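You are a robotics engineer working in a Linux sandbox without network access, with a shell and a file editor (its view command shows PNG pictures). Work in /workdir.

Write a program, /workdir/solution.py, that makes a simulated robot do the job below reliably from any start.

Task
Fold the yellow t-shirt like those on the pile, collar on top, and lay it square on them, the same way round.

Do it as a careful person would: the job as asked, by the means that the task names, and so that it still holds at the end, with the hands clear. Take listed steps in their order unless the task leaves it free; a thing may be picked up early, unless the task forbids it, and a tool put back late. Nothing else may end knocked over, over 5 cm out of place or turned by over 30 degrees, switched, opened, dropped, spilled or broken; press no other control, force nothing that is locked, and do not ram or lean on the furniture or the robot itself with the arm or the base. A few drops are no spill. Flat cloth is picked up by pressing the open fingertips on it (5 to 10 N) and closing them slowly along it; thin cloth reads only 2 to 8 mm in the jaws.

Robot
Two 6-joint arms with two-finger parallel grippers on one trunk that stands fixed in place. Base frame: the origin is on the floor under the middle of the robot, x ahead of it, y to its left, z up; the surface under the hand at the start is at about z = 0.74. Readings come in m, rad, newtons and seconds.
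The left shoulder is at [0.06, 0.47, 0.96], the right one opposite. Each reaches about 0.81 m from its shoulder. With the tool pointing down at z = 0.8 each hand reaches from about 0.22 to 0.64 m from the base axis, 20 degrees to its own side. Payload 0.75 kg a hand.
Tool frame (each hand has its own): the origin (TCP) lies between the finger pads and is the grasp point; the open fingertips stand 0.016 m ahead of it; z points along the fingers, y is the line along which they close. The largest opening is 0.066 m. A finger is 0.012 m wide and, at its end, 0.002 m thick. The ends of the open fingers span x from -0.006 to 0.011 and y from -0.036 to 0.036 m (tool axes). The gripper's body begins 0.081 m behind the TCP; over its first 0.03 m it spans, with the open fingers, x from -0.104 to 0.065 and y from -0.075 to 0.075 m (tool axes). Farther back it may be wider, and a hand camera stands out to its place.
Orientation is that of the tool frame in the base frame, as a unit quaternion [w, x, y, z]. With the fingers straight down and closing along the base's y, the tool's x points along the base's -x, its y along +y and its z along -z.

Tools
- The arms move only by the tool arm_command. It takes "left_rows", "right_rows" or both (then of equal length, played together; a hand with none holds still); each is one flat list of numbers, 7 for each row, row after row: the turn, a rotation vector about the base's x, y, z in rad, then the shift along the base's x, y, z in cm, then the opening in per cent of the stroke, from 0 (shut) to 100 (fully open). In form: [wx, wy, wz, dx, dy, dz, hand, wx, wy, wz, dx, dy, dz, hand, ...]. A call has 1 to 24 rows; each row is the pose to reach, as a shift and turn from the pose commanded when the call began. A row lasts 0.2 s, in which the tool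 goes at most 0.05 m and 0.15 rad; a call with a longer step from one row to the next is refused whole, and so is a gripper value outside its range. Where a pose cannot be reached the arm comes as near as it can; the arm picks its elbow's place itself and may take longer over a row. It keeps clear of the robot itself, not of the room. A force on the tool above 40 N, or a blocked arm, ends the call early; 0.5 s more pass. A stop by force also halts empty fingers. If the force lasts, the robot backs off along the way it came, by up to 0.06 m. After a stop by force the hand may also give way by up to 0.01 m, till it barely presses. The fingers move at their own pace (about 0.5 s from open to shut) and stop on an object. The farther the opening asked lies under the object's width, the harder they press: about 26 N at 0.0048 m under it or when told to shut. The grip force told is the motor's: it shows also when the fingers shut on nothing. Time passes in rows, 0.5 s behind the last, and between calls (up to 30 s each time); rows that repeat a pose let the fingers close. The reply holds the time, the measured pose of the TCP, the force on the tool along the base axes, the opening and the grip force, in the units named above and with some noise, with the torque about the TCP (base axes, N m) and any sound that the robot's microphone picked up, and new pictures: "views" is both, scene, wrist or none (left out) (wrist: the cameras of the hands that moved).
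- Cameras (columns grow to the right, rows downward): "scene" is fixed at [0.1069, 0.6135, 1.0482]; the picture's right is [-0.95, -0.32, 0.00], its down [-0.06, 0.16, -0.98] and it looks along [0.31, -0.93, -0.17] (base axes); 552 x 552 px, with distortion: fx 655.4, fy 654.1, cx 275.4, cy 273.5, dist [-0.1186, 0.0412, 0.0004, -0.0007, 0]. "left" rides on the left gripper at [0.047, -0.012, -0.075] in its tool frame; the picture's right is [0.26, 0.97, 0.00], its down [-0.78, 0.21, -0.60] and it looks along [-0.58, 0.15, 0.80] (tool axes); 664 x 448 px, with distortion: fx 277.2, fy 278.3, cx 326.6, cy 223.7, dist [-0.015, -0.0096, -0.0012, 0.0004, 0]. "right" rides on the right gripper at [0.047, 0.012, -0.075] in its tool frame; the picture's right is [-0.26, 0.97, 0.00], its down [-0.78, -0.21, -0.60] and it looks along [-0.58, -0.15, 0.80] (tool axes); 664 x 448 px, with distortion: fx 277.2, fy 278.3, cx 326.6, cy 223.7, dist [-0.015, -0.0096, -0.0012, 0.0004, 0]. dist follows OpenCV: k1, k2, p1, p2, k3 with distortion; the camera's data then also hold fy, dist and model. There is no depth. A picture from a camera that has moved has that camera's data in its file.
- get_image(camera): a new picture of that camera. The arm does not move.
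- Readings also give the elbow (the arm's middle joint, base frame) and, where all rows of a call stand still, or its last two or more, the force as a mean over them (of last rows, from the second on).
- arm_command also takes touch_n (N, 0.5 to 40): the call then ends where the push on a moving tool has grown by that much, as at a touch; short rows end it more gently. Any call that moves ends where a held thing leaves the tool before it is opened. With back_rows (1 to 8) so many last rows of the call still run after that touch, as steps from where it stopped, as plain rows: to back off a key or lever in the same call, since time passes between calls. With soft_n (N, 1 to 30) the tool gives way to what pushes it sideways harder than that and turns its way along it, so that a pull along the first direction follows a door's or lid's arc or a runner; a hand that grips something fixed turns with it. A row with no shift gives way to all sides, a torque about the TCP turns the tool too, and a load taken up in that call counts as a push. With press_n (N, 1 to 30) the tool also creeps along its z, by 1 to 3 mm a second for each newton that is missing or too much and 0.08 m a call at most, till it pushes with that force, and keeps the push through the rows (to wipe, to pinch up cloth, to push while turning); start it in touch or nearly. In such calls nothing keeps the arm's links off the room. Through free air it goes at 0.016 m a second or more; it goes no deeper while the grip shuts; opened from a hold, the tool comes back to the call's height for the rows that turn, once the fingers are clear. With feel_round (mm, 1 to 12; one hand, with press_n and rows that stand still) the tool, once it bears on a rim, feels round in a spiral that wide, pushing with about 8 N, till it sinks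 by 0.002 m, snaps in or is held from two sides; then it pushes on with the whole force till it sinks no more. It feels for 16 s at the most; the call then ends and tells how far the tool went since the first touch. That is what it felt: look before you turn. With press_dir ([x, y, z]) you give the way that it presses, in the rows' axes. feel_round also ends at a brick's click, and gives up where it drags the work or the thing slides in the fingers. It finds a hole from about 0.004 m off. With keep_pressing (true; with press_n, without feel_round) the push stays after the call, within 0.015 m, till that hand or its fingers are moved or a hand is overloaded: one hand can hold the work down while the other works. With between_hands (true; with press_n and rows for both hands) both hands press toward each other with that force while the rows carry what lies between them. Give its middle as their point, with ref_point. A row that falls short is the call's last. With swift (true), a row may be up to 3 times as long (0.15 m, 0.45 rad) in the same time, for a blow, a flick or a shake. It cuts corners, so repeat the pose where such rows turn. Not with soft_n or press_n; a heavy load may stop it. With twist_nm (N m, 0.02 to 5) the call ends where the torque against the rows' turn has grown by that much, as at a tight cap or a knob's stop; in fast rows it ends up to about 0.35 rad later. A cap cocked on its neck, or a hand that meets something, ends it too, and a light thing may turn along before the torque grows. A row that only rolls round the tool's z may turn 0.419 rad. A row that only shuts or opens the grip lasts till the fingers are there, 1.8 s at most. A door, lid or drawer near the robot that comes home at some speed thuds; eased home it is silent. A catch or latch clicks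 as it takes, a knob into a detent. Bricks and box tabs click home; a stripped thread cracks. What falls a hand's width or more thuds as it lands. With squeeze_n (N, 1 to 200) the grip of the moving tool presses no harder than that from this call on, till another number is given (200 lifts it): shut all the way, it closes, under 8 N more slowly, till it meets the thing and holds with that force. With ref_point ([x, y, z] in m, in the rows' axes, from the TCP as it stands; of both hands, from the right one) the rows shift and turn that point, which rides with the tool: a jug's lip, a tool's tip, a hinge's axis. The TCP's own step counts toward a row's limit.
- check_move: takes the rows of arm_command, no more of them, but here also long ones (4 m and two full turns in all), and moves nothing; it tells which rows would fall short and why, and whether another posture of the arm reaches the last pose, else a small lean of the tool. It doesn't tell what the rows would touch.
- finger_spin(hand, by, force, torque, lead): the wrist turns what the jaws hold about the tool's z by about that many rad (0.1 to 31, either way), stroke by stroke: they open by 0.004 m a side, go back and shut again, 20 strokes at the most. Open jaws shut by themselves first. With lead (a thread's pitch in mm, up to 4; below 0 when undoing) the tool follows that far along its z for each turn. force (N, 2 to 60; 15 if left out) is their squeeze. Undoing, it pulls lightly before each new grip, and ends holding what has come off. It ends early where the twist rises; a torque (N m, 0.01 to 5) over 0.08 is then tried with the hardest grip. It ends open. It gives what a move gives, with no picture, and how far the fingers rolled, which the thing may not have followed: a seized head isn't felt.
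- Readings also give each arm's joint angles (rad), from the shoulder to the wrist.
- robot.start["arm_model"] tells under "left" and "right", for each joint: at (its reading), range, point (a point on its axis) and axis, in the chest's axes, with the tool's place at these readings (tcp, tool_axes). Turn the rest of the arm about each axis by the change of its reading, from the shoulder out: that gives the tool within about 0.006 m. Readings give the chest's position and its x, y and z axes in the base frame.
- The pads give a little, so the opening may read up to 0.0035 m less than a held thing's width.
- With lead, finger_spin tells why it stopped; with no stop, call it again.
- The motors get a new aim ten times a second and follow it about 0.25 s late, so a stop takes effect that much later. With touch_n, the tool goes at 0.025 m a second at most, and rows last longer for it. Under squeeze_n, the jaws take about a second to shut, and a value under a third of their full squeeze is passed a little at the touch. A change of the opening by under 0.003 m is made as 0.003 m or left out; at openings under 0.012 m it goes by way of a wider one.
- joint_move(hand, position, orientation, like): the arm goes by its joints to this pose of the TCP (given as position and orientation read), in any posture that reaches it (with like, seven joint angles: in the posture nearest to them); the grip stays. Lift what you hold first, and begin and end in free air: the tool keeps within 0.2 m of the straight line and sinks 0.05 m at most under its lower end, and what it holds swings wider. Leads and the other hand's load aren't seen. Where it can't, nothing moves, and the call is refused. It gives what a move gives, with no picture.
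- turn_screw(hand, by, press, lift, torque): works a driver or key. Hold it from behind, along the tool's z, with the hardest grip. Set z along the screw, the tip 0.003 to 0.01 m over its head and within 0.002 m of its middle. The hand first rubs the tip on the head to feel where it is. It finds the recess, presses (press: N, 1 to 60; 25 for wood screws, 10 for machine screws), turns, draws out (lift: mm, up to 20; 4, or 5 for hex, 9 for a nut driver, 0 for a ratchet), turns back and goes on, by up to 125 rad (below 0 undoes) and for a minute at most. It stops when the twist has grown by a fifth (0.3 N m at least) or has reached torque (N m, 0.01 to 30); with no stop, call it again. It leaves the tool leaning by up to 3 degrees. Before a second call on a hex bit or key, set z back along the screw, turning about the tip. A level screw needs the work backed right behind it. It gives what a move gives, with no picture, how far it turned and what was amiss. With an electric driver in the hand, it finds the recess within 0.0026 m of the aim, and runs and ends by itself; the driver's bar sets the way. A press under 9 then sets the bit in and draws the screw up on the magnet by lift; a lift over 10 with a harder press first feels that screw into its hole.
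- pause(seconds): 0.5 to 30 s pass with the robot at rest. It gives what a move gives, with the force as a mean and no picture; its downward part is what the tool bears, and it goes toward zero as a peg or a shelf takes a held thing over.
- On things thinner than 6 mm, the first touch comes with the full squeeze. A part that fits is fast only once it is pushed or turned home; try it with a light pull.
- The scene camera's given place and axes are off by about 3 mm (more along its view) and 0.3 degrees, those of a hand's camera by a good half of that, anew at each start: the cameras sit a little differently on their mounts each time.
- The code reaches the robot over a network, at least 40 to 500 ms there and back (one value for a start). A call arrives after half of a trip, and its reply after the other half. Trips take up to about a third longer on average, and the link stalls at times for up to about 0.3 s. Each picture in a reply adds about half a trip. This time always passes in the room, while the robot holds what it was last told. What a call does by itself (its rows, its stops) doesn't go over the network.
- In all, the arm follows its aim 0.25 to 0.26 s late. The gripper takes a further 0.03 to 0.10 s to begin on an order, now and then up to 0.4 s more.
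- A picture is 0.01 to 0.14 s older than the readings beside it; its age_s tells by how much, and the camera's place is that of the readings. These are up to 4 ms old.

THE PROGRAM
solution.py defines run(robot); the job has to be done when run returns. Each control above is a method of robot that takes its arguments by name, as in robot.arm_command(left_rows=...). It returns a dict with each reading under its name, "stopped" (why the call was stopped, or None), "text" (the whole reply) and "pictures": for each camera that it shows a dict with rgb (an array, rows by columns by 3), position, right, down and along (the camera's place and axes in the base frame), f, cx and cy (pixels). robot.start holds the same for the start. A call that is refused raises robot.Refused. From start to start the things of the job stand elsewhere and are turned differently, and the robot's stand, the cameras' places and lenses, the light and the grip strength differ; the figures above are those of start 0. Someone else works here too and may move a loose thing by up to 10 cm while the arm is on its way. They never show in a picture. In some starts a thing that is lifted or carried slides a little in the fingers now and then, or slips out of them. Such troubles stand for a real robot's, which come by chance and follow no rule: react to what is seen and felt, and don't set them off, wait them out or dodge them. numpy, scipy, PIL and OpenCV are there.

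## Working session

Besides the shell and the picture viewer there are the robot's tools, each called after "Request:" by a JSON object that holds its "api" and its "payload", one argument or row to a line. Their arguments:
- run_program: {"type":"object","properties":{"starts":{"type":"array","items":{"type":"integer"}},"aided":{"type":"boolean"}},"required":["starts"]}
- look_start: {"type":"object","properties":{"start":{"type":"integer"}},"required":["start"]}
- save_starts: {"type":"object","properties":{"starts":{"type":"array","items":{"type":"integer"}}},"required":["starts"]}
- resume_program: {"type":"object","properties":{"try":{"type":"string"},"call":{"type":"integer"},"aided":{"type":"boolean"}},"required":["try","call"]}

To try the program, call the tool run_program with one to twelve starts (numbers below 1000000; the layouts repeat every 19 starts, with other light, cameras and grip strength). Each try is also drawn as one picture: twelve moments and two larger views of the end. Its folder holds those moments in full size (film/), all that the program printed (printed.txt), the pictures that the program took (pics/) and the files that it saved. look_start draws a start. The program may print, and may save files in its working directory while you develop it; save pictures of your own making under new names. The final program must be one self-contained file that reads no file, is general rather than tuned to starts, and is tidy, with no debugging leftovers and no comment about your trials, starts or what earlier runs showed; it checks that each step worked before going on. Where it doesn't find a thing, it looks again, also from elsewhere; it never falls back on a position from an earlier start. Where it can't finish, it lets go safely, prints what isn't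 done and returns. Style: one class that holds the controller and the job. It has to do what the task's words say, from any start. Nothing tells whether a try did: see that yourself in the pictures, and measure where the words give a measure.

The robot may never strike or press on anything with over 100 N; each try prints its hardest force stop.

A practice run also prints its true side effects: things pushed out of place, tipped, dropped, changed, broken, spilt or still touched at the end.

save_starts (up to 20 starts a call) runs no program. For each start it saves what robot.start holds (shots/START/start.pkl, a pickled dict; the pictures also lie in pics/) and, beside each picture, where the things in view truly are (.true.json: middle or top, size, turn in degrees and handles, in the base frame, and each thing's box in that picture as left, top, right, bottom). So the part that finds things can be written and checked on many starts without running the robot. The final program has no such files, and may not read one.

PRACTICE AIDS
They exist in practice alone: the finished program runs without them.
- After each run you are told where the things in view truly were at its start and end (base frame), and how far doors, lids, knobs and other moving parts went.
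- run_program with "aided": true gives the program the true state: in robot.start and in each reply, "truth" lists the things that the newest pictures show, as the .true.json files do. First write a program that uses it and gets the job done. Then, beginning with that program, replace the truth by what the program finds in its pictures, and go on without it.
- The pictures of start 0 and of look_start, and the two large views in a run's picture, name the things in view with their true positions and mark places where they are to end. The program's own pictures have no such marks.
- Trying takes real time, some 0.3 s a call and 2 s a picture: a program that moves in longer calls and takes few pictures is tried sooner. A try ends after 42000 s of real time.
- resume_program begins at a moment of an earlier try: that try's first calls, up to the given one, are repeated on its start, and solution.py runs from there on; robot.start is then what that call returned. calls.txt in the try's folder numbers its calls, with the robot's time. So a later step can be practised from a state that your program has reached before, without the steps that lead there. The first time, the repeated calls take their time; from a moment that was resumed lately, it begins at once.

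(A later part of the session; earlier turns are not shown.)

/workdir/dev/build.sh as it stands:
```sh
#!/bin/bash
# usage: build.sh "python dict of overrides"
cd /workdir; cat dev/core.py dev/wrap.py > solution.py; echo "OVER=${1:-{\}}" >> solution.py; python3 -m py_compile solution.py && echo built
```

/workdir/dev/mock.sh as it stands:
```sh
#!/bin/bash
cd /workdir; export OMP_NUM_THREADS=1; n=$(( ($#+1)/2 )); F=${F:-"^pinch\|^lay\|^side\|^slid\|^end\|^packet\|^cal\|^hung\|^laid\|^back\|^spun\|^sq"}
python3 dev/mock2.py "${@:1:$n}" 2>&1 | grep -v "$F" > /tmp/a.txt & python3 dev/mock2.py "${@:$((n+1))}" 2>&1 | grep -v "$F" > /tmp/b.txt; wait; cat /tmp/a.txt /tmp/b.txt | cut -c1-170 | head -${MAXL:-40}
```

```bash
cd /workdir; cat dev/core.py | sed -n 520,980p
```

```text
            likeness.append(np.corrcoef(greys)[0, 1] if common.sum() > top.sum() / 3 else 0)
        return heights[np.argmax(likeness)] if max(likeness) > 0.5 else None

    def find_pile(self, views):
        """Measures the pile. Its frame points to the collars, at the narrower of its two ends."""
        for offset in self.OFFSETS:
            views = self.look("pile", offset) if any(offset) else views
            area = self.pile_area(views[1], 0.03)
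            height = None if area is None else self.pile.height if self.pile else self.pile_height(views, area)
            area = self.pile_area(views[1], height - 0.008) if height else None
            if area is not None:
                cells = self.cells(area)
                _, size, angle = cv2.minAreaRect(cells.astype(np.float32) * 1000)
                angle += 90 if size[1] > size[0] else 0
                along = cells @ heading(angle)
                angle += 180 if np.sum(along > along.max() - 0.012) > np.sum(along < along.min() + 0.012) else 0
                self.pile = self.measure(area, angle)
                self.pile.height, self.pile.view = height, views[1]
                return
        raise Trouble("the pile isn't to be seen")

    def pattern(self, view, frame, height):
        """The light and dark on the top of a folded shirt."""
        grey = cv2.GaussianBlur(self.from_above(view, view.grey, height), (0, 0), 6)
        grid = np.mgrid[-0.09:0.091:0.01, -0.05:0.051:0.01].reshape(2, -1).T
        return grey[tuple(np.round((to_table(frame, grid) - self.MAP_CORNER) / self.CELL).astype(int).T)]

    def place_on_pile(self, view):
        """The packet's frame in the pile's, from where it makes the pile's outline larger, and how ill that fits."""
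        def outline(some_view):
            pieces = [hull(piece) for piece in self.patches(self.cloth_map([some_view], self.pile.height + 0.012)[0])]
            if not pieces:
                raise Trouble("the pile isn't to be seen")
            return min((to_frame(self.pile.frame, piece) for piece in pieces), key=lambda piece: np.linalg.norm(piece.mean(0)))

        bearings = np.arange(0, 360, 7.5)
        before, now = extents(outline(self.pile.view), bearings), extents(outline(view), bearings)
        shifts, turns = np.mgrid[-0.06:0.061:0.002, -0.06:0.151:0.002].reshape(2, -1).T, np.arange(-25, 26)
        packets = [extents(self.folded.outline, bearings - by) for by in turns]
        misses = np.array([((np.maximum(before, packet + shifts @ heading(bearings)) - now) ** 2).mean(1) for packet in packets])
        cost = misses + 0.01 * ((shifts ** 2).sum(1) + (0.002 * turns[:, None]) ** 2)
        by, shift = np.unravel_index(cost.argmin(), cost.shape)
        return np.r_[shifts[shift], turns[by]], np.sqrt(misses[by, shift])

    # ------------------------------------------------------------------ handling cloth

    def hover(self, paths, thickness):
        """Takes the hands to just over the cloth and makes sure that nobody has moved it."""
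        self.move(paths, hold=1, **({"views": "wrist"} if self.wary else {}))
        if self.wary and not all(self.still_there(self.take(hand), thickness / 2) for hand in paths):
            before = self.cells(self.cloth).mean(0)
            self.withdraw()
            self.survey(packet=thickness > 0.015)
            self.frame = self.frame + np.r_[self.cells(self.cloth).mean(0) - before, 0]
            raise Trouble("the shirt seems to have been moved")

    def press(self, paths, force, **options):
        self.move(paths, press_n=force, press_dir=[0, 0, -1], **options)

    @staticmethod
    def grip(anchor, outward, rotation, opening, roll=0, spare=0.0, least=0.0008):
        """A pinch: one finger rests at the anchor and the other comes from this bearing.

        roll: degrees by which the tool leans inward as it shuts; spare: how much farther it goes;
        least: the thickness that shows that it has worked."""
        return SimpleNamespace(anchor=anchor, outward=outward, rotation=rotation, opening=opening,
                               roll=roll, spare=spare, least=least)

    def pinch(self, grips, thickness):
        """Pinches up the cloth's edge: one finger rests on the cloth and the other slides in from the table."""
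        def half_gap(grip):
            """From the resting fingertip to the middle between the open ones."""
            axis = grip.rotation[:, 1]
            return axis * np.sign(axis[:2] @ heading(grip.outward)) * grip.opening / 200 * self.STROKE

        def over(grip, height):
            reach = half_gap(grip)
            return self.above(grip.anchor + reach[:2], height + abs(reach[2]), grip.rotation), grip.rotation, grip.opening

        def shutting(hand, grip, part):
            rolled = tilt(grip.roll * part ** 2, grip.outward + 180)
            rest = self.aim[hand][0] + self.TIP * grip.rotation[:, 2] - half_gap(grip)
            tips = rest + rolled @ half_gap(grip) * (1 - part) - np.r_[heading(grip.outward), 0] * grip.spare * part
            return tips - self.TIP * (rolled @ grip.rotation)[:, 2], rolled @ grip.rotation, grip.opening * (1 - part)

        self.hover({hand: [over(grip, 0.06)] for hand, grip in grips.items()}, thickness)
        for _ in range(self.TRIES):
            self.settle({hand: [over(grip, 0.013)] for hand, grip in grips.items()}, step=0.025)
            self.press({hand: [STAY] for hand in grips}, 7, rows=6)
            self.press({hand: [shutting(hand, grip, part / 7) for part in range(1, 8)] for hand, grip in grips.items()}, 7, hold=1)
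            grips = {hand: grip for hand, grip in grips.items() if not self.holds(hand, grip.least)}
            if not grips:
                return
            for grip in grips.values():
                grip.anchor = grip.anchor - 0.007 * heading(grip.outward)
            self.move({hand: [(self.aim[hand][0] + 0.02 * UP, None, grip.opening), over(grip, 0.045)]
                       for hand, grip in grips.items()}, rows=2)
        raise Trouble("the fingers get no hold of the cloth")

    def holds(self, hand, least=0.0008):
        return self.reading[hand + "_grip_width"] > least

    def carry(self, paths, **options):
        self.move(paths, **options)
        if not all(self.holds(hand) for hand in paths):
            raise Trouble("the cloth has slipped out of the fingers")

    def let_go(self, ways):
        """Opens the hands and takes them along steps (shift in the shirt's frame, rise, opening) from where they are."""
        paths = {}
        for hand, way in ways.items():
            position, rotation, _ = self.aim[hand]
            tips = position + self.TIP * rotation[:, 2]
            paths[hand] = [self.pose(hand, to_table(np.r_[tips[:2], self.frame[2]], (u, v)), tips[2] - self.table + rise,
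                                     rotation, opening) for u, v, rise, opening in way]
        self.move(paths, step=0.03)

    def withdraw(self):
        """Puts down whatever the hands hold, opens them and lifts them clear."""
        for hand in HANDS:
            position, rotation = self.true_pose(hand)
            self.aim[hand] = (position, rotation, self.aim[hand][2])
            if self.aim[hand][2] == 0 and self.holds(hand):
                floor = self.pile.height if cv2.pointPolygonTest(
                    hull(self.cells(self.widened(self.pile.area, 0.05))), self.tips(hand).tolist(), False) > 0 else 0
                self.settle({hand: [(np.r_[position[:2], min(position[2], self.table + floor + 0.06)], None, None)]})
        self.settle({hand: [(None, None, 60)] for hand in HANDS}, rows=3)
        self.move({hand: [(np.r_[self.aim[hand][0][:2], max(self.aim[hand][0][2], self.table + 0.15)], None, None)]
                   for hand in HANDS})

    def shove(self, way, yaw, height):
        """Slides the cloth with the right hand's open fingertips. way: places, and the turn made by then."""
        hand = "right"

        def at(place, by, level):
            rotation = self.level(hand, place, yaw + by)
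            return self.above(place, level, rotation), rotation, 100

        self.hover({hand: [self.pose(hand, way[0][0] - [0, 0.04], 0.22, down(yaw / 2), 100), at(*way[0], height + 0.06)]}, 2 * height)
        self.settle({hand: [at(*way[0], height + 0.007)]}, step=0.025)
        self.press({hand: [STAY]}, 3, rows=4)
        low = self.aim[hand][0][2] + self.TIP * self.aim[hand][1][2, 2] - self.table
        self.press({hand: [at(place, by, low) for place, by in way[1:]]}, 3, step=0.03, rows=2, hold=1)
        place, by = way[-1]
        self.settle({hand: [at(place, by, height + 0.06), self.pose(hand, place - [0.02, 0.03], 0.2, down((yaw + by) / 2), 100)]})

    # ------------------------------------------------------------------ the job

    def achieve(self, act, fault):
        """Acts till a new look finds no fault. After a mishap the hands let go before they look."""
        for attempt in range(self.TRIES):
            self.wary = attempt == 0
            try:
                act()
            except Trouble as mishap:
                print(f"Looking again: {mishap}.")
                self.withdraw()
            found = fault()
            if not found:
                return
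        raise Trouble(found)

    def find_shirt_and_pile(self):
        views = [self.take(hand) for hand in HANDS]
        for offset in self.OFFSETS:
            views += self.look("near", offset) + self.look("pile", offset) + self.look("table", offset)
            frame, shape, cover = self.rough_frame(views[-2:])
            if cover > 0.6 and self.calibrate(views, frame, shape) > 0.85:
                self.cloth = self.filled(to_table(self.frame, self.outline(self.shape)))
                self.yellow = self.cloth
                return self.find_pile(views[-4:-2])
            views, self.errors = [], {hand: np.zeros(12) for hand in HANDS}
        raise Trouble("no flat T-shirt is to be seen")

    def slide_flat_shirt(self):
        """Draws the flat shirt, by the end that leads, to where both hands reach its corners."""
        length = self.shape[self.NECK, 0]
        shifts = [to_table(self.FLAT_PLACE, (u, 0)) - to_table(self.frame, (u, 0)) for u in (0, length)]
        by_collar = shifts[0][0] > 0 if abs(shifts[0][0]) > 0.015 else abs(shifts[1][1]) > abs(shifts[0][1])
        spots = {hand: ((0.8 if by_collar else 0.2) * length, SIDE[hand] * 0.78 * self.shape[self.HEM, 1]) for hand in HANDS}
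        starts = {hand: to_table(self.frame, spot) for hand, spot in spots.items()}
        ends = {hand: to_table(self.FLAT_PLACE, spot) for hand, spot in spots.items()}
        turned = {hand: self.pose(hand, ends[hand], 0.02, down(0), 0)[1] for hand in HANDS}
        self.hover({hand: [self.pose(hand, starts[hand], 0.07, turned[hand], 0)] for hand in HANDS}, 0.003)
        self.settle({hand: [self.pose(hand, starts[hand], 0.012, turned[hand], 0)] for hand in HANDS}, step=0.03)
        self.press({hand: [STAY] for hand in HANDS}, 4, rows=4)
        self.press({hand: [(self.aim[hand][0] + np.r_[1.1 * (ends[hand] - starts[hand]), 0], None, None)] for hand in HANDS},
                   4, rows=5, hold=1)
        self.let_go({hand: [(0, 0, 0.03, 0), (-0.03, 0.03 * SIDE[hand], 0.09, 50)] for hand in HANDS})

    def flat_shirt_fault(self):
        views = self.survey()
        moments = cv2.moments(self.outline(self.shape).astype(np.float32))
        guess = np.r_[self.cells(self.cloth).mean(0) - heading(self.frame[2]) * moments["m10"] / moments["m00"], self.frame[2]]
        self.frame, share = self.fit_frame(views, guess)
        if share < 0.7:
            self.frame, share = self.fit_frame(views, self.rough_frame(views, self.shape)[0])
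        if share < 0.5:
            raise Trouble("the shirt no longer lies flat")
        return None if self.in_flat_place() else "the flat shirt won't slide into the hands' reach"

    def in_flat_place(self):
        return np.all(np.abs(self.frame - self.FLAT_PLACE) < [0.02, 0.035, 7])

    def side_spots(self, near):
        """Where a side is taken, in the shirt's frame: the near hand at the cuff, the far hand at the hem's corner."""
        side = SIDE[near]
        low, high = self.shape[[self.CUFF_LOW, self.CUFF_HIGH]] * [1, side]
        slant = bearing(high - low)
        return {near: (low + high) / 2 - 0.032 * heading(slant + 90 * side),
                OTHER[near]: np.array([self.P["corner_u"], side * (self.shape[self.HEM, 1] - self.P["corner_v"])])}, slant

    def still_out(self, near):
        """The hands whose parts of this side lie unfolded."""
        points = self.cloth_points()
        return [hand for hand, spot in self.side_spots(near)[0].items()
                if np.sum(np.linalg.norm(points - spot, axis=1) < 0.01) * self.CELL ** 2 > 0.00015]

    def fold_side(self, near, lines):
        """Folds in the near hand's side. lines: how far from the middle, at the hem and at the sleeve."""
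        far, side, angle, hands, P = OTHER[near], SIDE[near], self.frame[2], self.still_out(near), self.P
        if not hands:
            return
        spots, slant = self.side_spots(near)
        cuff, corner = to_table(self.frame, [spots[near], spots[far]])
        yaw, diagonal = angle + 55 * side, angle + 145 * side
        grips = {near: self.grip(cuff, angle + slant + 90 * side, self.level(near, cuff, angle + slant), 60),
                 far: self.grip(corner, diagonal, self.level(far, corner + 0.018 * heading(diagonal), yaw), P["corner_gap"])}
        approach = {near: self.pose(near, cuff, 0.14, down(angle + slant), 60),
                    far: self.pose(far, to_table(self.frame, (0.045, 0.05 * side)), 0.14, down(yaw), 60)}
        self.move({hand: [approach[hand]] for hand in hands})
        self.pinch({hand: grips[hand] for hand in hands}, 0.003)

        def bow(hand, line, rise, end_height, over, turned):
            flap, start = abs(spots[hand][1]) - line - 0.003, self.tips(hand)
            return [self.pose(hand, start + part * (2 * flap + over) * heading(angle - 90 * side),
                              0.002 + rise * flap * np.sin(np.pi * part) + end_height * part, turned(part), 0)
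                    for part in np.linspace(0, 1, 7)[1:]]

        first, last = turn_between(down(yaw), grips[far].rotation), turn_between(np.eye(3), tilt(28, angle + 90 * side))
        bows = {near: (lines[1], 0.75, 0.03, -0.008, lambda part: down(angle + slant * (1 - 2 * part))),
                far: (lines[0], 0.9, 0.022, P["corner_over"],
                      lambda part: turn(first + part * (last - first)) @ down(yaw - side * part * P["corner_turn"]))}
        self.carry({hand: bow(hand, *bows[hand]) for hand in hands}, step=0.028)
        self.settle({hand: [STAY] for hand in hands})
        sweeps = {near: [(0, 0, 0.002, 35), (-0.002, -0.004, 0.004, 45), (-0.012, -0.025, 0.01, 45),
                         (-0.02, -0.025, 0.04, 45), (-0.06, 0.035, 0.1, 60)],
                  far: [(0, 0, 0.002, 25), (0, -0.004, 0.004, 40), (-0.006, -0.018, 0.01, 40),
                        (-0.006, -0.022, 0.04, 40), (0.02, -0.08, 0.1, 60)]}
        self.let_go({hand: np.array(sweeps[hand]) * [1, side, 1, 1] for hand in hands})

    def side_fault(self, near):
        """Looks at the side just folded; the frame follows the part of the outline that still lies flat."""
        views = self.survey()
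        if near == "right" or self.still_out(near):
            self.frame = self.fit_frame(views, self.frame, SIDE["left"])[0]
        if self.still_out(near):
            return f"the shirt's {near} side won't fold in"
        if np.percentile(self.cloth_points()[:, 1] * SIDE[near], 99) > self.pile.width / 2 + 0.06:
            raise Trouble(f"the shirt's {near} side lies crumpled")
        return None

    def fold_sides(self):
        """The folds are aimed a little wide, because each flap draws the shirt along."""
        half = self.pile.width / 2
        lines = half + np.array(self.P["lines"])

        def first_side():
            if len(self.still_out("right")) == 2 and not self.in_flat_place():
                self.achieve(self.slide_flat_shirt, self.flat_shirt_fault)
            self.fold_side("right", lines)

        self.achieve(first_side, lambda: self.side_fault("right"))
        points = self.cloth_points()
        creases = np.array([-self.span(points, 0, part * self.shape[self.NECK, 0])[0] for part in (0.09, 0.72)])
        second = lines - 0.003 + np.clip((lines - 0.013 - creases) / 2, -0.005, 0.005)
        self.achieve(lambda: self.fold_side("left", second), lambda: self.side_fault("left"))
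        self.measure_folded()

    def measure_folded(self):
        self.folded = self.measure(self.cloth, self.frame[2])
        self.frame = self.folded.frame

    def draw_strip(self):
        """Draws the strip, by the end that leads, to where the hands reach its shoulders."""
        goal = np.array([self.COLLAR_X - self.folded.length / 2, 0.0, 0.0])
        spot = (np.sign(goal[0] - self.frame[0]) * (self.folded.length / 2 - 0.12), 0)
        start, end = to_table(self.frame, spot), to_table(goal, spot)
        self.shove([(start, 0), (start + [1.08, 0.7] * (end - start), -self.frame[2] / 2)], self.frame[2], 0.004)

    def strip_fault(self):
        self.survey()
        self.measure_folded()
        return None if self.strip_in_place() else "the strip won't slide into the hands' reach"

    def strip_in_place(self):
        return np.all(np.abs(np.r_[to_table(self.frame, (self.folded.length / 2, 0)), self.frame[2]] - [self.COLLAR_X, 0, 0])
                      < [0.02, 0.04, 8])

    def fold_collar(self):
        """Both hands take the shoulders, lift them, which draws the hem outward, and lay them on the hem."""
        if not self.strip_in_place():
            self.achieve(self.draw_strip, self.strip_fault)
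        P, angle, points, length = self.P, self.frame[2], self.cloth_points(), self.folded.length
        right, left = self.span(points, 0, length / 2 - 0.035)
        spread, grips, spots = (left - right) / 2 - P["sh_in"], {}, {}

        def turned(hand, slant, aside, ahead):
            outward = angle + SIDE[hand] * slant
            return tilt(ahead, outward) @ tilt(aside, outward - 90 * SIDE[hand]) @ down(outward + 90 * SIDE[hand])

        for hand, side in SIDE.items():
            v = (left + right) / 2 + side * spread
            spots[hand] = np.array([self.span(points, 1, v + 0.008 * side)[1] - P["sh_bite"], v])
            anchor, outward = to_table(self.frame, spots[hand]), angle + side * P["sh_dir"]
            aside = next((lean for lean in range(28, 38) if self.reaches(
                hand, anchor + 0.02 * heading(outward), 0.02, turned(hand, P["sh_dir"], lean, -5))), 38)
            grips[hand] = self.grip(anchor, outward, turned(hand, P["sh_dir"], aside, -5), P["sh_gap"])
        self.move({hand: [self.pose(hand, to_table(self.frame, spots[hand] + [-0.06, 0.07 * SIDE[hand]]), 0.15, grip.rotation, 66)]
                   for hand, grip in grips.items()})
        self.pinch(grips, 0.01)

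        def follow(steps, **options):
            """steps: the middle between the hands, their height, and how they are slanted and leaned."""
            self.carry({hand: [self.pose(hand, to_table(self.frame, (u, v + side * (spread + P["sh_taut"]))), height,
                                         turned(hand, slant, 30, ahead), 0) for u, v, height, slant, ahead in steps]
                        for hand, side in SIDE.items()}, step=0.032, **options)

        start, middle = np.mean(list(spots.values()), axis=0)
        follow([(start - 0.01, middle, 0.05, P["sh_dir"], 0), (start - 0.025, 0, 0.56 * length, 0, 10)], hold=1, views="wrist")
        pieces = self.patches(self.cloth_map([self.take(hand) for hand in HANDS], 0.004)[0])
        if not pieces:
            raise Trouble("the hem isn't to be seen")
        points = to_frame(self.frame, self.cells(self.filled(pieces[0])))
        hem = np.median([self.span(points, 1, v)[0] for v in np.linspace(-0.05, 0.05, 5)])
        middle = self.span(points, 0, hem + 0.03).mean()
        fold, end = hem + length / 2 - 0.01, hem + P["sh_bite"] + P["sh_over"]
        follow([(fold + (end - fold) * np.sin(part * np.pi / 2), middle * (1 + part) / 2,
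                 0.035 * part + 0.41 * length * np.cos(part * np.pi / 2), -P["sh_mirror"] * part, 10)
                for part in np.linspace(0, 1, 6)])
        self.settle({hand: [STAY] for hand in HANDS})
        back, out = 0.015 * heading(P["sh_mirror"])
        sweep = np.array([(0, 0, 0.002, 35), (-0.3 * back, 0.3 * out, 0.004, 45), (-back, out, 0.012, 45),
                          (-back, out + 0.012, 0.04, 45), (0.04, 0.1, 0.1, 60)])
        self.let_go({hand: sweep * [1, side, 1, 1] for hand, side in SIDE.items()})

    def collar_fault(self):
        """Looks whether the strip has become a packet; its frame then points to the collar."""
        views = self.survey(packet=True)
        self.measure_folded()
        share = self.folded.length / self.shape[self.NECK, 0]
        if share > 0.85:
            self.strip_fault()
            return "the shoulders won't fold down"
        if abs(share - 0.5) > 0.12 or abs(self.folded.width - self.pile.width) > 0.07:
            raise Trouble("the shirt has folded up askew")
        self.frame = self.frame + [0, 0, 180]
        self.find_pile(views)
        return None

    def stage(self):
        """The place beside the pile from which the packet is lifted."""
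        x, y = to_table(self.pile.frame, (0, (self.pile.width + self.folded.width) / 2 + 0.07))
        return np.array([max(x, self.PACKET_X), y + 0.3 * max(self.PACKET_X - x, 0)])

    def turn_packet(self):
        """Turns the packet the pile's way round, well clear of the pile, and slides it beside it."""
        by = wrap(self.pile.frame[2] - self.frame[2] + 50) - 50
        by += np.clip(by / 5, -5, 5)
        pivot = np.array([0.41, max(-0.06, self.pile.frame[1] + 0.3)])
        turning = [(pivot, by * part / 6) for part in (1, 3, 5)] if abs(by) > 30 else []
        start, self.frame = self.frame[:2], np.r_[self.stage(), self.pile.frame[2]]
        self.shove([(start, 0), *turning, (self.frame[:2], by)], -by / 2, 0.011)
        self.cloth = self.filled(to_table(self.frame, self.folded.outline))

    def packet_fault(self):
        """Looks whether the packet lies beside the pile, and the same way round."""
        views = self.survey(packet=True)
        self.measure_folded()
        self.find_pile(views)
        own, model = self.pattern(views[1], self.frame, 0.02), self.pattern(self.pile.view, self.pile.frame, self.pile.height)
        if np.corrcoef(own[::-1], model)[0, 1] > np.corrcoef(own, model)[0, 1] + 0.4:
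            self.frame = self.frame + [0, 0, 180]
        if np.linalg.norm(self.frame[:2] - self.stage()) > 0.04 or abs(wrap(self.frame[2] - self.pile.frame[2])) > 10:
            return "the packet won't turn the pile's way round"
        return None

    def lay_on_pile(self):
        """Takes both halves of the packet at the middle of its right side, and draws it up onto the pile.

        The hand stays high till the trailing edge is on top, so that the pile isn't dragged along."""
        hand, pile, angle, P = "right", self.pile, self.frame[2], self.P
        anchor = to_table(self.frame, (P["edge_u"], self.span(self.cloth_points(), 0, P["edge_u"])[0] + P["edge_bite"]))
        self.move({hand: [self.pose(hand, anchor, 0.16, down(angle), 100)]})
        self.pinch({hand: self.grip(anchor, angle - 90, tilt(10, angle + 90) @ self.level(hand, anchor, angle), 100,
                                    roll=P["edge_roll"], spare=0.005, least=0.005)}, 0.03)
        u, v = to_frame(pile.frame, self.tips(hand))
        trail, left, top, high = self.folded.width - P["held"], self.folded.width / 2, pile.height + P["drag_end"], P["high"]

        def behind(height):
            return left - np.sqrt(trail ** 2 - (height - top) ** 2) + P["slack"] * (height - top) / (high - top)

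        way = [(u, v - 0.015, 0.05), ((u + P["edge_u"]) / 2, v - 0.045, 0.75 * high), (P["edge_u"], left + 0.02, high)]
        way += [(P["edge_u"], behind(height), height) for height in np.linspace(high, top, 3)]
        self.carry({hand: [self.pose(hand, to_table(pile.frame, (u, v)), height, down(pile.frame[2]), 0) for u, v, height in way]},
                   step=0.025)
        self.settle({hand: [STAY]})
        self.frame = pile.frame
        self.let_go({hand: [(0, 0, 0.001, 35), (0, -0.005, 0.002, 45), (0, -0.015, 0.008, 45), (0, -0.015, 0.04, 45),
                            (0, 0, 0.14, 100)]})

    def laying_fault(self):
        view = self.look("pile")[1]
        beside = self.cloth_map([view], 0.011)[0] & self.cloth & ~self.widened(self.pile.area, 0.04)
        if beside.sum() > 0.5 * self.cloth.sum():
            self.frame = self.folded.frame
            self.packet_fault()
            return "the packet won't come up onto the pile"
        self.fit = self.place_on_pile(view)
        return None

    def square_up(self):
        self.wary = False
        for attempt in range(self.TRIES):
            (u, v, by), misfit = self.fit
            if misfit > 0.015:
                raise Trouble("the shirt has come apart on the pile")
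            if max(abs(u), abs(v)) < 0.008 and abs(by) < 4 and not (self.P["force_square"] and attempt == 0):
                return
            if attempt == 1: return
            shift = -np.array([u, v])
            start = to_table(self.pile.frame, -shift)
            end = to_table(self.pile.frame, shift * 0.004 / max(np.linalg.norm(shift), 0.004))
            self.shove([(start, 0), (end, -by - np.clip(by, -2, 2))], self.pile.frame[2] + by, self.pile.height + 0.018)
            self.fit = self.place_on_pile(self.look("pile")[1])

    def run(self):
        steps = [("finding the shirt and the pile", self.find_shirt_and_pile),
                 ("drawing the shirt into reach", lambda: self.achieve(self.slide_flat_shirt, self.flat_shirt_fault)),
                 ("folding in the sides", self.fold_sides),
                 ("folding the collar end over", lambda: self.achieve(self.fold_collar, self.collar_fault)),
                 ("turning it the pile's way round", lambda: self.achieve(self.turn_packet, self.packet_fault)),
                 ("laying it on the pile", lambda: self.achieve(self.lay_on_pile, self.laying_fault)),
                 ("squaring it on the pile", self.square_up)]
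        for number, (_, step) in enumerate(steps):
            try:
                step()
            except (Trouble, self.robot.Refused) as trouble:
                print(f"Not done, because {trouble}: {', '.join(name for name, _ in steps[number:])}.")
                with suppress(Trouble, self.robot.Refused):
                    self.withdraw()
                return
        print("The shirt lies folded on the pile.")


def run(robot):
    ShirtFolder(robot).run()
```

```bash
cd /workdir; cat dev/wrap.py; cat dev/mock2.py; cat dev/base.py
```

```text
# ---------------------------------------------------------------- development wrapper
import pickle, traceback, time, sys
KEYS={0: (0.107, 0.614), 1: (0.326, 0.615), 2: (-0.348, 0.745), 3: (-0.11, -0.5), 4: (0.443, 0.549), 5: (0.638, 0.561), 6: (0.454, 0.603), 7: (0.632, 0.513), 8: (-0.036, 0.477), 9: (0.522, 0.59), 10: (-0.146, 0.452), 11: (-0.134, -0.488), 12: (0.57, 0.553), 13: (0.16, 0.6), 14: (0.444, 0.567), 15: (0.404, 0.638), 16: (0.534, 0.583), 17: (-0.15, -0.505), 18: (-0.066, 0.49)}
def caller(n=2): return sys._getframe(n).f_code.co_name
class Dev(ShirtFolder):
    def __init__(s, robot, key=None):
        super().__init__(robot); s.log=[('start',robot.start,{})]; s.tr=open('trace.txt','w'); s.nt=open('notes.txt','w'); s.count={}; s.t0=time.time()
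        p=robot.start['pictures']['scene']['position'][:2]
        s.key=min(KEYS,key=lambda k:np.linalg.norm(np.array(KEYS[k])-p))
        s.P={**getattr(s,'P',{}),**OVER.get('all',{}),**OVER.get(s.key,{})}
        for k,v in s.P.items():
            if k.isupper(): setattr(s,k,v)
    def state(s):
        small=lambda o: None if o is None else {k:v for k,v in vars(o).items() if k not in('area','view')}
        return dict(errors=dict(s.errors),table=s.table,frame=s.frame,shape=s.shape,aim=dict(s.aim),sent=dict(s.sent),pile=small(s.pile),folded=small(s.folded))
    def send(s, batch, options):
        try: return super().send(batch, options)
        finally:
            r=s.reading; t=f"t={r['time']} real={time.time()-s.t0:.0f} rows={len(next(iter(batch.values())))} {options} stop={r.get('stopped')}"
            for h in batch:
                p,R=s.true_pose(h); t+=f"\n   {h[0]} tip={(p+s.TIP*R[:,2]-s.table*UP).round(3)} aim-p={((s.aim[h][0]-p)*1000).round(0)} dR={np.degrees(turn_between(R,s.aim[h][1])).round(0)} F={r[h+'_contact_force']} w={r[h+'_grip_width']}"
            odd=[l for l in r.get('text','').split('\n') if not l.startswith(('left_','right_','chest','time','left joints','right joints','truth'))]
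            s.tr.write(t+(f"\n   TEXT {str(odd)[:300]}" if odd else '')+'\n'); s.tr.flush()
            rep=dict(r)
            if 'views' not in options: rep['pictures']={}
            rep.pop('arm_model',None); s.log.append(('call',rep,s.state()))
    def note(s, tag, *what, pic=True):
        s.count[tag]=s.count.get(tag,0)+1; tag+=str(s.count[tag]) if s.count[tag]>1 or tag in('pinch','side','lay','sq') else ''
        fmt=lambda w: w if isinstance(w,str) else str(np.round(np.array(w,float),4 if tag.startswith(('pinch','lay','hung','laid')) else 3).tolist()).replace(' ','')
        line=f"{tag} t={s.reading['time']:.0f} "+' '.join(map(fmt,what)); s.nt.write(line+'\n'); s.nt.flush(); s.tr.write('== '+line+'\n')
        rep=dict(s.reading); rep.pop('arm_model',None); last=[x[1]['pictures'] for x in s.log if x[1].get('pictures') and x[0]=='call'][-1:]
        rep['pictures']=dict(last[0]) if last else {}
        if pic: g=s.robot.get_image(camera='scene'); rep['pictures'].update(g['pictures']); rep['scene_truth']=g.get('truth')
        s.log.append((tag,rep,s.state()))
    def widths(s,hands): return [s.reading[h+'_grip_width'] for h in hands]
    def size(s): return [*s.frame,s.folded.length,s.folded.width]
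    def find_shirt_and_pile(s): super().find_shirt_and_pile(); p=s.pile; s.note('cal',[s.table,*s.frame],'pile',[*p.frame,p.length,p.width,p.height],pic=False)
    def flat_shirt_fault(s): r=super().flat_shirt_fault(); s.note('slid',s.frame,str(r),pic=False); return r
    def side_fault(s,near):
        r=super().side_fault(near); pts=s.cloth_points(); s.note('side',s.frame,[np.diff(s.span(pts,0,u))[0] for u in(.04,.13,.22,.31,.39)],str(r)); return r
    def strip_fault(s): r=super().strip_fault(); s.note('back',s.size(),str(r),pic=False); return r
    def collar_fault(s): r=super().collar_fault(); s.note('packet',s.size(),str(r)); return r
    def packet_fault(s): r=super().packet_fault(); s.note('spun',s.size(),s.pile.frame,str(r)); return r
    def place_on_pile(s,view): r=super().place_on_pile(view); s.note('sq',r[0],r[1]); return r
    def withdraw(s): s.note('withdraw',caller(),repr(sys.exc_info()[1])); return super().withdraw()
    def press(s,paths,force,**o):
        super().press(paths,force,**o)
        if caller()=='pinch' and 'hold' in o: s.note('pinch',s.widths(paths),pic=False)
    def carry(s,paths,**o):
        if caller()=='lay_on_pile' and s.P.get('split'):
            w=paths['right']
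            for part in (w[:3],w[3:4],w[4:]): super().carry({'right':part},views='wrist',**o); s.note('lay',s.widths(paths))
            return
        super().carry(paths,**o)
        if caller()=='follow': s.note('hung' if 'views' in o else 'laid',s.widths(paths),pic=False)
        if caller()=='lay_on_pile': s.note('lay',s.widths(paths),pic=False)
def run(robot):
    d=Dev(robot)
    try: d.run(); d.note('end')
    except Exception: print(traceback.format_exc()[-200:]); d.nt.write(traceback.format_exc())
    finally: pickle.dump(d.log,open('log.pkl','wb')); d.nt.close(); d.tr.close()
"""Kinematic dry run of dev/core.py with a flat synthetic world."""
import sys,pickle,numpy as np,cv2,time
sys.path.insert(0,'/workdir/dev')
from kin import ik,fk,Rot
import core
from core import *
exec(open('/workdir/dev/base.py').read().split('PILES=')[1].split('\n')[0].join(['PILES=','']))
SHAPE=pickle.load(open('/tmp/cal_5.pkl','rb'))[3]
class Mock:
    class Refused(Exception): pass
    def __init__(s,k):
        s.start=pickle.load(open(f'/workdir/shots/{k}/start.pkl','rb')); s.t=0; s.k=k; s.n=0
        s.st={h:[np.array(s.start[h+'_position']),Rot.from_quat(np.roll(s.start[h+'_orientation'],-1)).as_matrix(),np.array(s.start[h+'_joint angles']),.066] for h in HANDS}
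        s.mount={}
        for h in HANDS:
            c=s.start['pictures'][h]; p,R=s.st[h][:2]; s.mount[h]=(R.T@(c['position']-p),np.array([c[a] for a in('right','down','along')])@R)
        s.poly=to_table(np.array([.196,-.0223,0]),ShirtFolder.outline(SHAPE)); s.pile=np.array(PILES[k],float); s.top=.775
        s.start['pictures'].update({h:s.render(h) for h in HANDS}); s.minq=9
    def render(s,h):
        c=dict(s.start['pictures'][h]); p,R=s.st[h][:2]; pos=p+R@s.mount[h][0]; ax=s.mount[h][1]@R.T
        c.update(position=pos,right=ax[0],down=ax[1],along=ax[2],dist=np.zeros(5)); im=np.full((448*2,664*2,3),110,np.uint8)
        K=np.array([[2*c['f'],0,2*c['cx']+.5],[0,2*c['fy'],2*c['cy']+.5],[0,0,1]])
        def draw(poly,z,col):
            q=np.vstack([np.linspace(a,b,40) for a,b in zip(poly,np.roll(poly,-1,0))]); q=(np.c_[q,np.full(len(q),z)]-pos)@ax.T; q=q[q[:,2]>.02]
            if len(q)>2: u=q@K.T; cv2.fillPoly(im,[np.clip(u[:,:2]/u[:,2:]*8,-1e6,1e6).astype(np.int32)],col,shift=3)
        draw(s.poly,getattr(s,'z',.742),(200,150,40))
        o=np.array([[-.112,.09],[.095,.09],[.115,.05],[.108,0],[.115,-.05],[.095,-.09],[-.112,-.09]])
        draw(to_table(s.pile,o),s.top-.008,(200,150,40)); draw(to_table(s.pile,[[-.112,.04],[-.02,.04],[-.02,-.04],[-.112,-.04]]),s.top,(60,45,40))
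        c['rgb']=cv2.resize(im,(664,448),interpolation=cv2.INTER_AREA); return c
    def arm_command(s,views=None,press_n=None,**kw):
        s.n+=1; moved=[]
        for h in HANDS:
            rows=kw.get(h+'_rows')
            if rows is None: continue
            moved.append(h); rows=np.array(rows).reshape(-1,7); assert len(rows)<=24; p0,R0,q,w=s.st[h]; pp,RR=p0,R0; n=len(rows)
            for i,r in enumerate(rows):
                p=p0+r[3:6]/100; R=Rot.from_rotvec(r[:3]).as_matrix()@R0
                assert np.linalg.norm(p-pp)<=.0501 and Rot.from_matrix(R@RR.T).magnitude()<=.1501
                pp,RR=p,R; q1,e=ik(h,p,R,q)
                if e>1e-3 or abs(q1-q).max()>.45: print('  call',s.n,h,'row',i,'err %.3f'%e,'jump %.2f'%abs(q1-q).max(),p.round(3),q1.round(2))
                q=q1
            if press_n: p=p.copy(); p[2]=min(p[2],.758); q,e=ik(h,p,R,q)
            s.st[h]=[p,R,q,max(r[6]*.00066,.006)]
        s.t+=n*.2+.5
        out=dict(s.start); out.update(time=s.t,text='time',stopped=None,pictures={h:s.render(h) for h in moved} if views else {})
        for h in s.st:
            out[h+'_position']=s.st[h][0].tolist(); out[h+'_orientation']=np.roll(Rot.from_matrix(s.st[h][1]).as_quat(),1).tolist(); out[h+'_joint angles']=s.st[h][2].tolist(); out[h+'_grip_width']=s.st[h][3]
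        return out
    def get_image(s,camera):
        out={k:v for k,v in s.start.items() if k=='time'}; out.update(time=s.t,pictures={camera:s.render(camera)}); return out
import os; os.makedirs('/tmp/mk%d'%os.getpid(),exist_ok=True); os.chdir('/tmp/mk%d'%os.getpid())
ns={}; exec(open('/workdir/solution.py').read(),ns)
class D(ns['Dev']):
    def shape_as(s,f): s.robot.poly=to_table(s.W,f(s.outline(SHAPE)))
    def slide_flat_shirt(s): super().slide_flat_shirt(); s.W=s.FLAT_PLACE-[.002,.005,0]; s.shape_as(lambda o:o)
    def fold_side(s,near,lines):
        super().fold_side(near,lines); s.W=s.W-[.004,.005,0]; s.shape_as(lambda o:np.c_[o[:,0],np.clip(o[:,1],-.088,.088 if near=='left' else 1)])
    def shove(s,way,*a):
        super().shove(way,*a); r=s.robot; r.poly=to_table(np.r_[way[-1][0],way[-1][1]*.97],r.poly-way[0][0])
    def carry(s,paths,**o):
        r=s.robot; who=sys._getframe(1).f_code.co_name
        if who=='follow' and 'views' in o: r.poly=r.poly+[.09,0]
        ShirtFolder.carry(s,paths,**o)
        if who=='follow' and 'views' not in o: r.poly=np.c_[np.minimum(r.poly[:,0],r.poly[:,0].min()+.215),r.poly[:,1]]
        if who=='lay_on_pile': r.poly=to_table(r.pile+[.005,-.014,5],to_frame(s.folded.frame,r.poly)); r.z=.79
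if __name__=='__main__':
    cv2.setNumThreads(1)
    for k in sys.argv[1:]:
        m=Mock(int(k)); t=time.process_time(); d=D(m); d.run(); d.nt.close(); print(open('notes.txt').read(),end=''); print('start',k,'time %.1f cpu %.0f'%(m.t,time.process_time()-t))
import numpy as np, cv2, pickle, time
from scipy.spatial.transform import Rotation as Rot
DOWN=np.diag([-1.,1,-1])
def ori(yaw=0,lean=0,leandir=0):
    a=np.radians(leandir); ax=np.array([np.sin(a),-np.cos(a),0])
    return Rot.from_rotvec(ax*np.radians(lean)).as_matrix()@Rot.from_euler('z',yaw,degrees=True).as_matrix()@DOWN
def qmat(q): return Rot.from_quat([q[1],q[2],q[3],q[0]]).as_matrix()
def rv(R): return Rot.from_matrix(R).as_rotvec()
class Bot:
    def __init__(s,robot):
        s.r=robot; s.last=robot.start; s.cmd={}; s.grip={}; s.n=0; s.log=[]; s.t0=time.time(); s.f=open('trace.txt','w')
        for h in ('left','right'):
            s.cmd[h]=s.pose(h); s.grip[h]=100 if s.last[h+'_grip_width']>0.02 else 0
    def pose(s,h): return np.array(s.last[h+'_position']),qmat(s.last[h+'_orientation'])
    def note(s,tag,rep,hs=('left','right')):
        s.last={**s.last,**rep}
        s.log.append((tag,{k:v for k,v in rep.items()},{h:s.cmd[h] for h in s.cmd}))
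        t=f"[{tag}] t={rep.get('time')} real={time.time()-s.t0:.0f} stop={rep.get('stopped')}"
        for h in hs:
            p,R=s.pose(h)
            t+=f"\n    {h[0]} p={p.round(4)} cmd-p={((s.cmd[h][0]-p)*1000).round(1)} dR={np.degrees(rv(s.cmd[h][1]@R.T)).round(1)} F={s.last[h+'_contact_force']} w={s.last[h+'_grip_width']} g={s.last[h+'_grip_force']}"
        s.f.write(t+'\n'); s.f.flush()
    def save(s): pickle.dump(s.log,open('log.pkl','wb'))
    def go(s,tag='',v=0.04,w=0.13,minrows=1,hold=0,views=None,**kw):
        paths={h:kw.pop(h) for h in ('left','right') if h in kw}
        paths={h:(p if isinstance(p,list) else [p]) for h,p in paths.items()}
        K=len(next(iter(paths.values())))
        cur={h:(*s.cmd[h],s.grip[h]) for h in paths}; seq={h:[] for h in paths}
        for k in range(K):
            tgt={}; n=minrows
            for h in paths:
                p,R,g=paths[h][k]
                tgt[h]=(cur[h][0] if p is None else np.array(p,float),cur[h][1] if R is None else R,cur[h][2] if g is None else g)
                n=max(n,int(np.ceil(np.linalg.norm(tgt[h][0]-cur[h][0])/v)),int(np.ceil(np.linalg.norm(rv(tgt[h][1]@cur[h][1].T))/w)))
            for h in paths:
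                a,b=cur[h],tgt[h]; d=rv(b[1]@a[1].T)
                for i in range(1,n+1):
                    u=i/n; seq[h].append((a[0]+u*(b[0]-a[0]),Rot.from_rotvec(u*d).as_matrix()@a[1],a[2]+u*(b[2]-a[2])))
                cur[h]=b
        for h in seq: seq[h]+= [seq[h][-1]]*hold
        N=len(next(iter(seq.values())))
        for i in range(0,N,24):
            args={}
            for h in seq:
                p0,R0=s.cmd[h]; rows=[]
                for p,R,g in seq[h][i:i+24]: rows+=[*rv(R@R0.T),*((p-p0)*100),min(100,max(0,g))]
                args[h+'_rows']=[float(x) for x in rows]
            if views and i+24>=N: args['views']=views
            rep=s.r.arm_command(**args,**kw)
            for h in seq:
                p,R,g=seq[h][i:i+24][-1]; s.cmd[h]=(p,R); s.grip[h]=g
            s.note(tag,rep,list(seq))
            odd=[l for l in rep['text'].split('\n') if not l.startswith(('left_','right_','chest','time','left joints','right joints'))]
            if odd: s.f.write('    TEXT: '+str(odd)+'\n'); print(tag,str(odd)[:150])
            if rep.get('stopped') or 'out of reach' in rep['text']:
                for h in seq: s.cmd[h]=s.pose(h)
                break
        return rep
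    def pic(s,*cams):
        for c in cams:
            rep=s.r.get_image(camera=c); s.log.append(('pic_'+c,rep,dict(s.cmd)))
KEYS={0: (0.107, 0.614), 1: (0.326, 0.615), 2: (-0.348, 0.745), 3: (-0.11, -0.5), 4: (0.443, 0.549), 5: (0.638, 0.561), 6: (0.454, 0.603), 7: (0.632, 0.513), 8: (-0.036, 0.477), 9: (0.522, 0.59), 10: (-0.146, 0.452), 11: (-0.134, -0.488), 12: (0.57, 0.553), 13: (0.16, 0.6), 14: (0.444, 0.567), 15: (0.404, 0.638), 16: (0.534, 0.583), 17: (-0.15, -0.505), 18: (-0.066, 0.49)}

def which(robot):
    p=robot.get_image(camera='scene')['pictures']['scene']['position'][:2] if 'scene' not in robot.start.get('pictures',{}) else robot.start['pictures']['scene']['position'][:2]
    return min(KEYS,key=lambda k:np.linalg.norm(np.array(KEYS[k])-p))
SH={'left':np.array([.06,.47,.96]),'right':np.array([.06,-.47,.96])}
SG={'left':1,'right':-1}
Y0=-.0223
def reach(h,p,yaw,minlean=0,rmax=.575):
    d=np.array(p)-SH[h]; az=np.degrees(np.arctan2(d[1],d[0]))
    for lean in np.arange(minlean,60,1.):
        R=ori(yaw,lean,az)
        if np.linalg.norm(d-.2*R[:,2])<rmax: break
    return R
def view(h):
    s=SG[h]; return ((.30,.16*s,1.12),ori(-50*s,-8,-50*s),100)
def pinch(b,spec,press=7,rows=8):
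    """spec: hand -> (shift xy while closing)"""
    b.go('press',**{h:(None,None,None) for h in spec},minrows=7,press_n=press,press_dir=[0,0,-1])
    b.go('pinch',**{h:(b.cmd[h][0]+np.r_[spec[h],0],None,0) for h in spec},minrows=rows,hold=2,press_n=press,press_dir=[0,0,-1],views='both')
    for h in spec:
        p=b.cmd[h][0].copy(); p[2]=b.pose(h)[0][2]-.006; b.cmd[h]=(p,b.cmd[h][1])
PILES={0: (0.365, -0.436, 1.0), 1: (0.428, -0.442, 25.0), 2: (0.326, -0.366, 5.0), 3: (0.39, -0.423, -9.0), 4: (0.354, -0.459, 3.0), 5: (0.359, -0.391, -11.0), 6: (0.411, -0.396, 3.0), 7: (0.338, -0.36, 0.0), 8: (0.345, -0.434, -23.0), 9: (0.42, -0.429, 12.0), 10: (0.378, -0.439, 23.0), 11: (0.36, -0.429, -6.0), 12: (0.408, -0.432, -3.0), 13: (0.34, -0.441, 24.0), 14: (0.382, -0.425, 17.0), 15: (0.374, -0.437, -2.0), 16: (0.402, -0.404, -3.0), 17: (0.417, -0.408, -6.0), 18: (0.396, -0.398, -1.0)}

def rot(v): return Rot.from_rotvec(v).as_matrix()
def dirn(yaw): a=np.radians(yaw); return np.array([-np.sin(a),np.cos(a)])
def vpose(x,g=100): return (np.array(x[:3]),rot([x[4],x[5],0])@ori(x[3]),g)
VIEW={('left','shirt'):[.259,.238,1.2,-9.8,-.541,.471],('left','strip'):[.325,.048,1.067,7.7,-.399,.536],('left','packet'):[.302,-.049,1.096,67,-.889,.169],
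('right','shirt'):[.267,-.3,1.151,11.2,.604,.499],('right','strip'):[.375,-.094,1.029,6.2,.309,.502],('right','packet'):[.302,.007,1.088,-67.6,.9,.168]}
def level(h,p,yaw,lean0=0,rmax=.58):
    """lean about the closing axis, the least that reaches"""
    d=np.array(p)-SH[h]
    for k in range(0,60):
        for lean in (lean0+k,lean0-k):
            R=ori(yaw,lean,yaw)
            if np.linalg.norm(d-.2*R[:,2])<rmax: return R
    raise ValueError('unreachable')
def within(h,p,R0,rmax=.58):
    dd=np.array(p)-SH[h]; az=np.degrees(np.arctan2(dd[1],dd[0]))
    for lean in range(70):
        R=ori(0,lean,az)@DOWN@R0
        if np.linalg.norm(dd-.2*R[:,2])<rmax: return R
    raise ValueError('unreachable')
def arcp(p0,p1,top,end,n=6,z0=.760):
    return [np.r_[p0+(p1-p0)*u,z0+top*np.sin(np.pi*u)+end*u] for u in np.linspace(0,1,n+1)[1:]]
def grab2(b,tag,G,zs=.771,zh=.81,press=7):
    """G: hand -> (anchor xy: where the resting finger stands, unit vector to the other finger, R, opening %)"""
    mid={h:g[0]+g[1]*g[3]*.00033 for h,g in G.items()}
    b.go(tag+'over',**{h:[(np.r_[mid[h],zh],g[2],g[3]),(np.r_[mid[h],zs],None,None)] for h,g in G.items()})
    b.go(tag+'press',**{h:(None,None,None) for h in G},minrows=6,press_n=press,press_dir=[0,0,-1])
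    b.go(tag+'pinch',**{h:(np.r_[g[0],b.cmd[h][0][2]],None,0) for h,g in G.items()},minrows=7,hold=1,press_n=press,press_dir=[0,0,-1],views='wrist')
    for h in G:
        p=b.cmd[h][0].copy(); p[2]=b.pose(h)[0][2]-.005; b.cmd[h]=(p,b.cmd[h][1])
VIEW['right','pile']=[.36,-.357,1.23,-68.9,.899,.134]
def grab3(b,tag,G,deeper,**kw):
    for k in range(3):
        grab2(b,tag,G,**kw)
        w={h:b.last[h+'_grip_width'] for h in G}; b.w=getattr(b,'w','')+f" {tag}:"+'/'.join(f"{x*1000:.1f}" for x in w.values())
        G={h:(g[0]+deeper[h],*g[1:]) for h,g in G.items() if w[h]<.0008}
        if not G: return
        b.go('redo',**{h:(b.cmd[h][0]+[0,0,.03],None,g[3]) for h,g in G.items()},minrows=3)
def look(b,tag,h='left',what='strip'):
    f='right' if h=='left' else 'left'
    b.go(tag,**{h:vpose(VIEW[h,what]),f:((.33,.25*SG[f],1.05),ori(-30*SG[f]),100)},v=.048,w=.145,hold=1,views='both')
def slide(b,tag,P,d,zs=.772):
    b.go(tag,**{h:[(np.r_[p,.83],R,0),(np.r_[p,zs],None,0)] for h,p in P.items() for R in [within(h,np.r_[p+np.maximum(d,0),.76],ori(0))]})
    b.go(tag,**{h:(None,None,None) for h in P},minrows=4,press_n=4,press_dir=[0,0,-1])
    b.go(tag,**{h:(b.cmd[h][0]+np.r_[d,0],None,None) for h in P},minrows=5,hold=1,press_n=4,press_dir=[0,0,-1])
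    for h in P:
        p=b.cmd[h][0].copy(); p[2]=b.pose(h)[0][2]-.005; b.cmd[h]=(p,b.cmd[h][1])
    b.go(tag,**{h:[(b.cmd[h][0]+[0,0,.03],None,None),(b.cmd[h][0]+[-.03,.03*SG[h],.09],None,50)] for h in P})
def proj(cam,P):
    P=np.asarray(P,float); d=P-np.asarray(cam['position'])
    X=d@np.asarray(cam['right']);Y=d@np.asarray(cam['down']);Z=d@np.asarray(cam['along'])
    Zs=np.where(Z>1e-3,Z,np.nan); x=X/Zs;y=Y/Zs;r2=x*x+y*y; k1,k2,p1,p2,k3=cam['dist']; f=1+k1*r2+k2*r2*r2+k3*r2**3
    xd=x*f+2*p1*x*y+p2*(r2+2*x*x); yd=y*f+p1*(r2+2*y*y)+2*p2*x*y; bad=~(r2<2.6)
    return np.stack([np.where(bad,-1e4,cam['f']*xd+cam['cx']),np.where(bad,-1e4,cam['fy']*yd+cam['cy'])],-1)
def cloth_xy(cam,z):
    X,Y=np.meshgrid(np.arange(.18,.75,.002),np.arange(-.2,.2,.002),indexing='ij')
    uv=proj(cam,np.stack([X,Y,np.full_like(X,z)],-1)).astype(np.float32)
    f=cv2.remap(cv2.GaussianBlur(cam['rgb'],(0,0),1),uv[...,0],uv[...,1],cv2.INTER_LINEAR).astype(float)
    m=((f[...,1]-f[...,2])/(f[...,1]+f[...,2]+10)>.2)&(f[...,1]>45); m=cv2.morphologyEx(m.astype(np.uint8),cv2.MORPH_OPEN,np.ones((3,3)))>0
    return X[m],Y[m]
def near_end(b,z,dz=0):
    cam=b.r.get_image(camera='scene')['pictures']['scene']; X,Y=cloth_xy(cam,z); x0=np.percentile(X,.3); k=(X>x0+.01)&(X<x0+.04)
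    return x0,(np.percentile(Y[k],99)+np.percentile(Y[k],1))/2,np.percentile(Y[k],99)-np.percentile(Y[k],1)
```

```bash
cd /workdir; sed -i "s/pictures={camera:s.render(camera)}); return out/pictures={camera:s.start['pictures']['scene'] if camera=='scene' else s.render(camera)}); return out/" dev/mock2.py; dev/build.sh; time F=xxx MAXL=70 dev/mock.sh 13 8
```

```text
built
The shirt lies folded on the pile.
cal t=9 [0.741,0.195,-0.022,0.003] pile [0.341,-0.44,23.962,0.228,0.181,0.035]
slid t=21 [0.273,-0.005,0.002] None
pinch1 t=29 [0.006,0.006]
side1 t=38 [0.269,-0.01,0.02] [0.249,0.248,0.248,0.326,0.269] None
pinch2 t=47 [0.006,0.006]
side2 t=56 [0.269,-0.01,0.02] [0.171,0.17,0.171,0.171,0.17] None
back t=67 [0.415,-0.005,0.092,0.43,0.171] None
pinch3 t=77 [0.006,0.006]
packet t=88 [0.396,-0.005,179.717,0.213,0.163] None
spun t=107 [0.312,-0.197,24.015,0.208,0.165] [0.341,-0.44,23.912] None
pinch4 t=116 [0.006]
sq1 t=127 [-0.006,-0.026,5.0] 0.002
sq2 t=139 [0.008,0.02,-2.0] 0.003
start 13 time 139.3 cpu 13
The shirt lies folded on the pile.
cal t=9 [0.741,0.195,-0.022,-0.017] pile [0.346,-0.434,-23.051,0.228,0.182,0.035]
slid t=21 [0.273,-0.005,-0.015] None
pinch1 t=29 [0.006,0.006]
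side1 t=38 [0.269,-0.01,-0.033] [0.248,0.249,0.249,0.327,0.269] None
pinch2 t=47 [0.006,0.006]
side2 t=56 [0.269,-0.01,-0.033] [0.17,0.172,0.171,0.172,0.172] None
back t=67 [0.415,-0.005,-0.023,0.432,0.171] None
pinch3 t=77 [0.006,0.006]
packet t=88 [0.396,-0.005,180.0,0.213,0.162] None
spun t=109 [0.441,-0.206,-19.502,0.209,0.171] [0.346,-0.434,-23.035] None
pinch4 t=117 [0.006]
sq1 t=127 [0.016,-0.02,5.0] 0.002
sq2 t=139 [-0.01,0.014,-5.0] 0.003
start 8 time 138.8 cpu 13
real	0m13.709s
user	0m26.258s
sys	0m0.236s
```

```bash
cd /workdir; cp dev/core.py dev/core_017.py; dev/build.sh "{'all':dict(split=True),0:dict(high=.10,edge_roll=0),4:dict(high=.10,edge_roll=12,sh_taut=.012),7:dict(high=.10,edge_roll=12,sh_dir=20),13:dict(high=.15,edge_roll=0),1:dict(high=.125,edge_roll=0,sh_taut=.004),5:dict(high=.125,edge_roll=12,sh_bite=.021,sh_in=.018),9:dict(high=.125,edge_roll=12,sh_taut=.012,sh_dir=20),14:dict(high=.125,edge_roll=0,sh_in=.022),6:dict(high=.15,edge_roll=12,sh_bite=.021),12:dict(high=.15,edge_roll=12),15:dict(high=.15,edge_roll=0,sh_taut=.009),16:dict(high=.175,edge_roll=12)}"
```

```text
built
```

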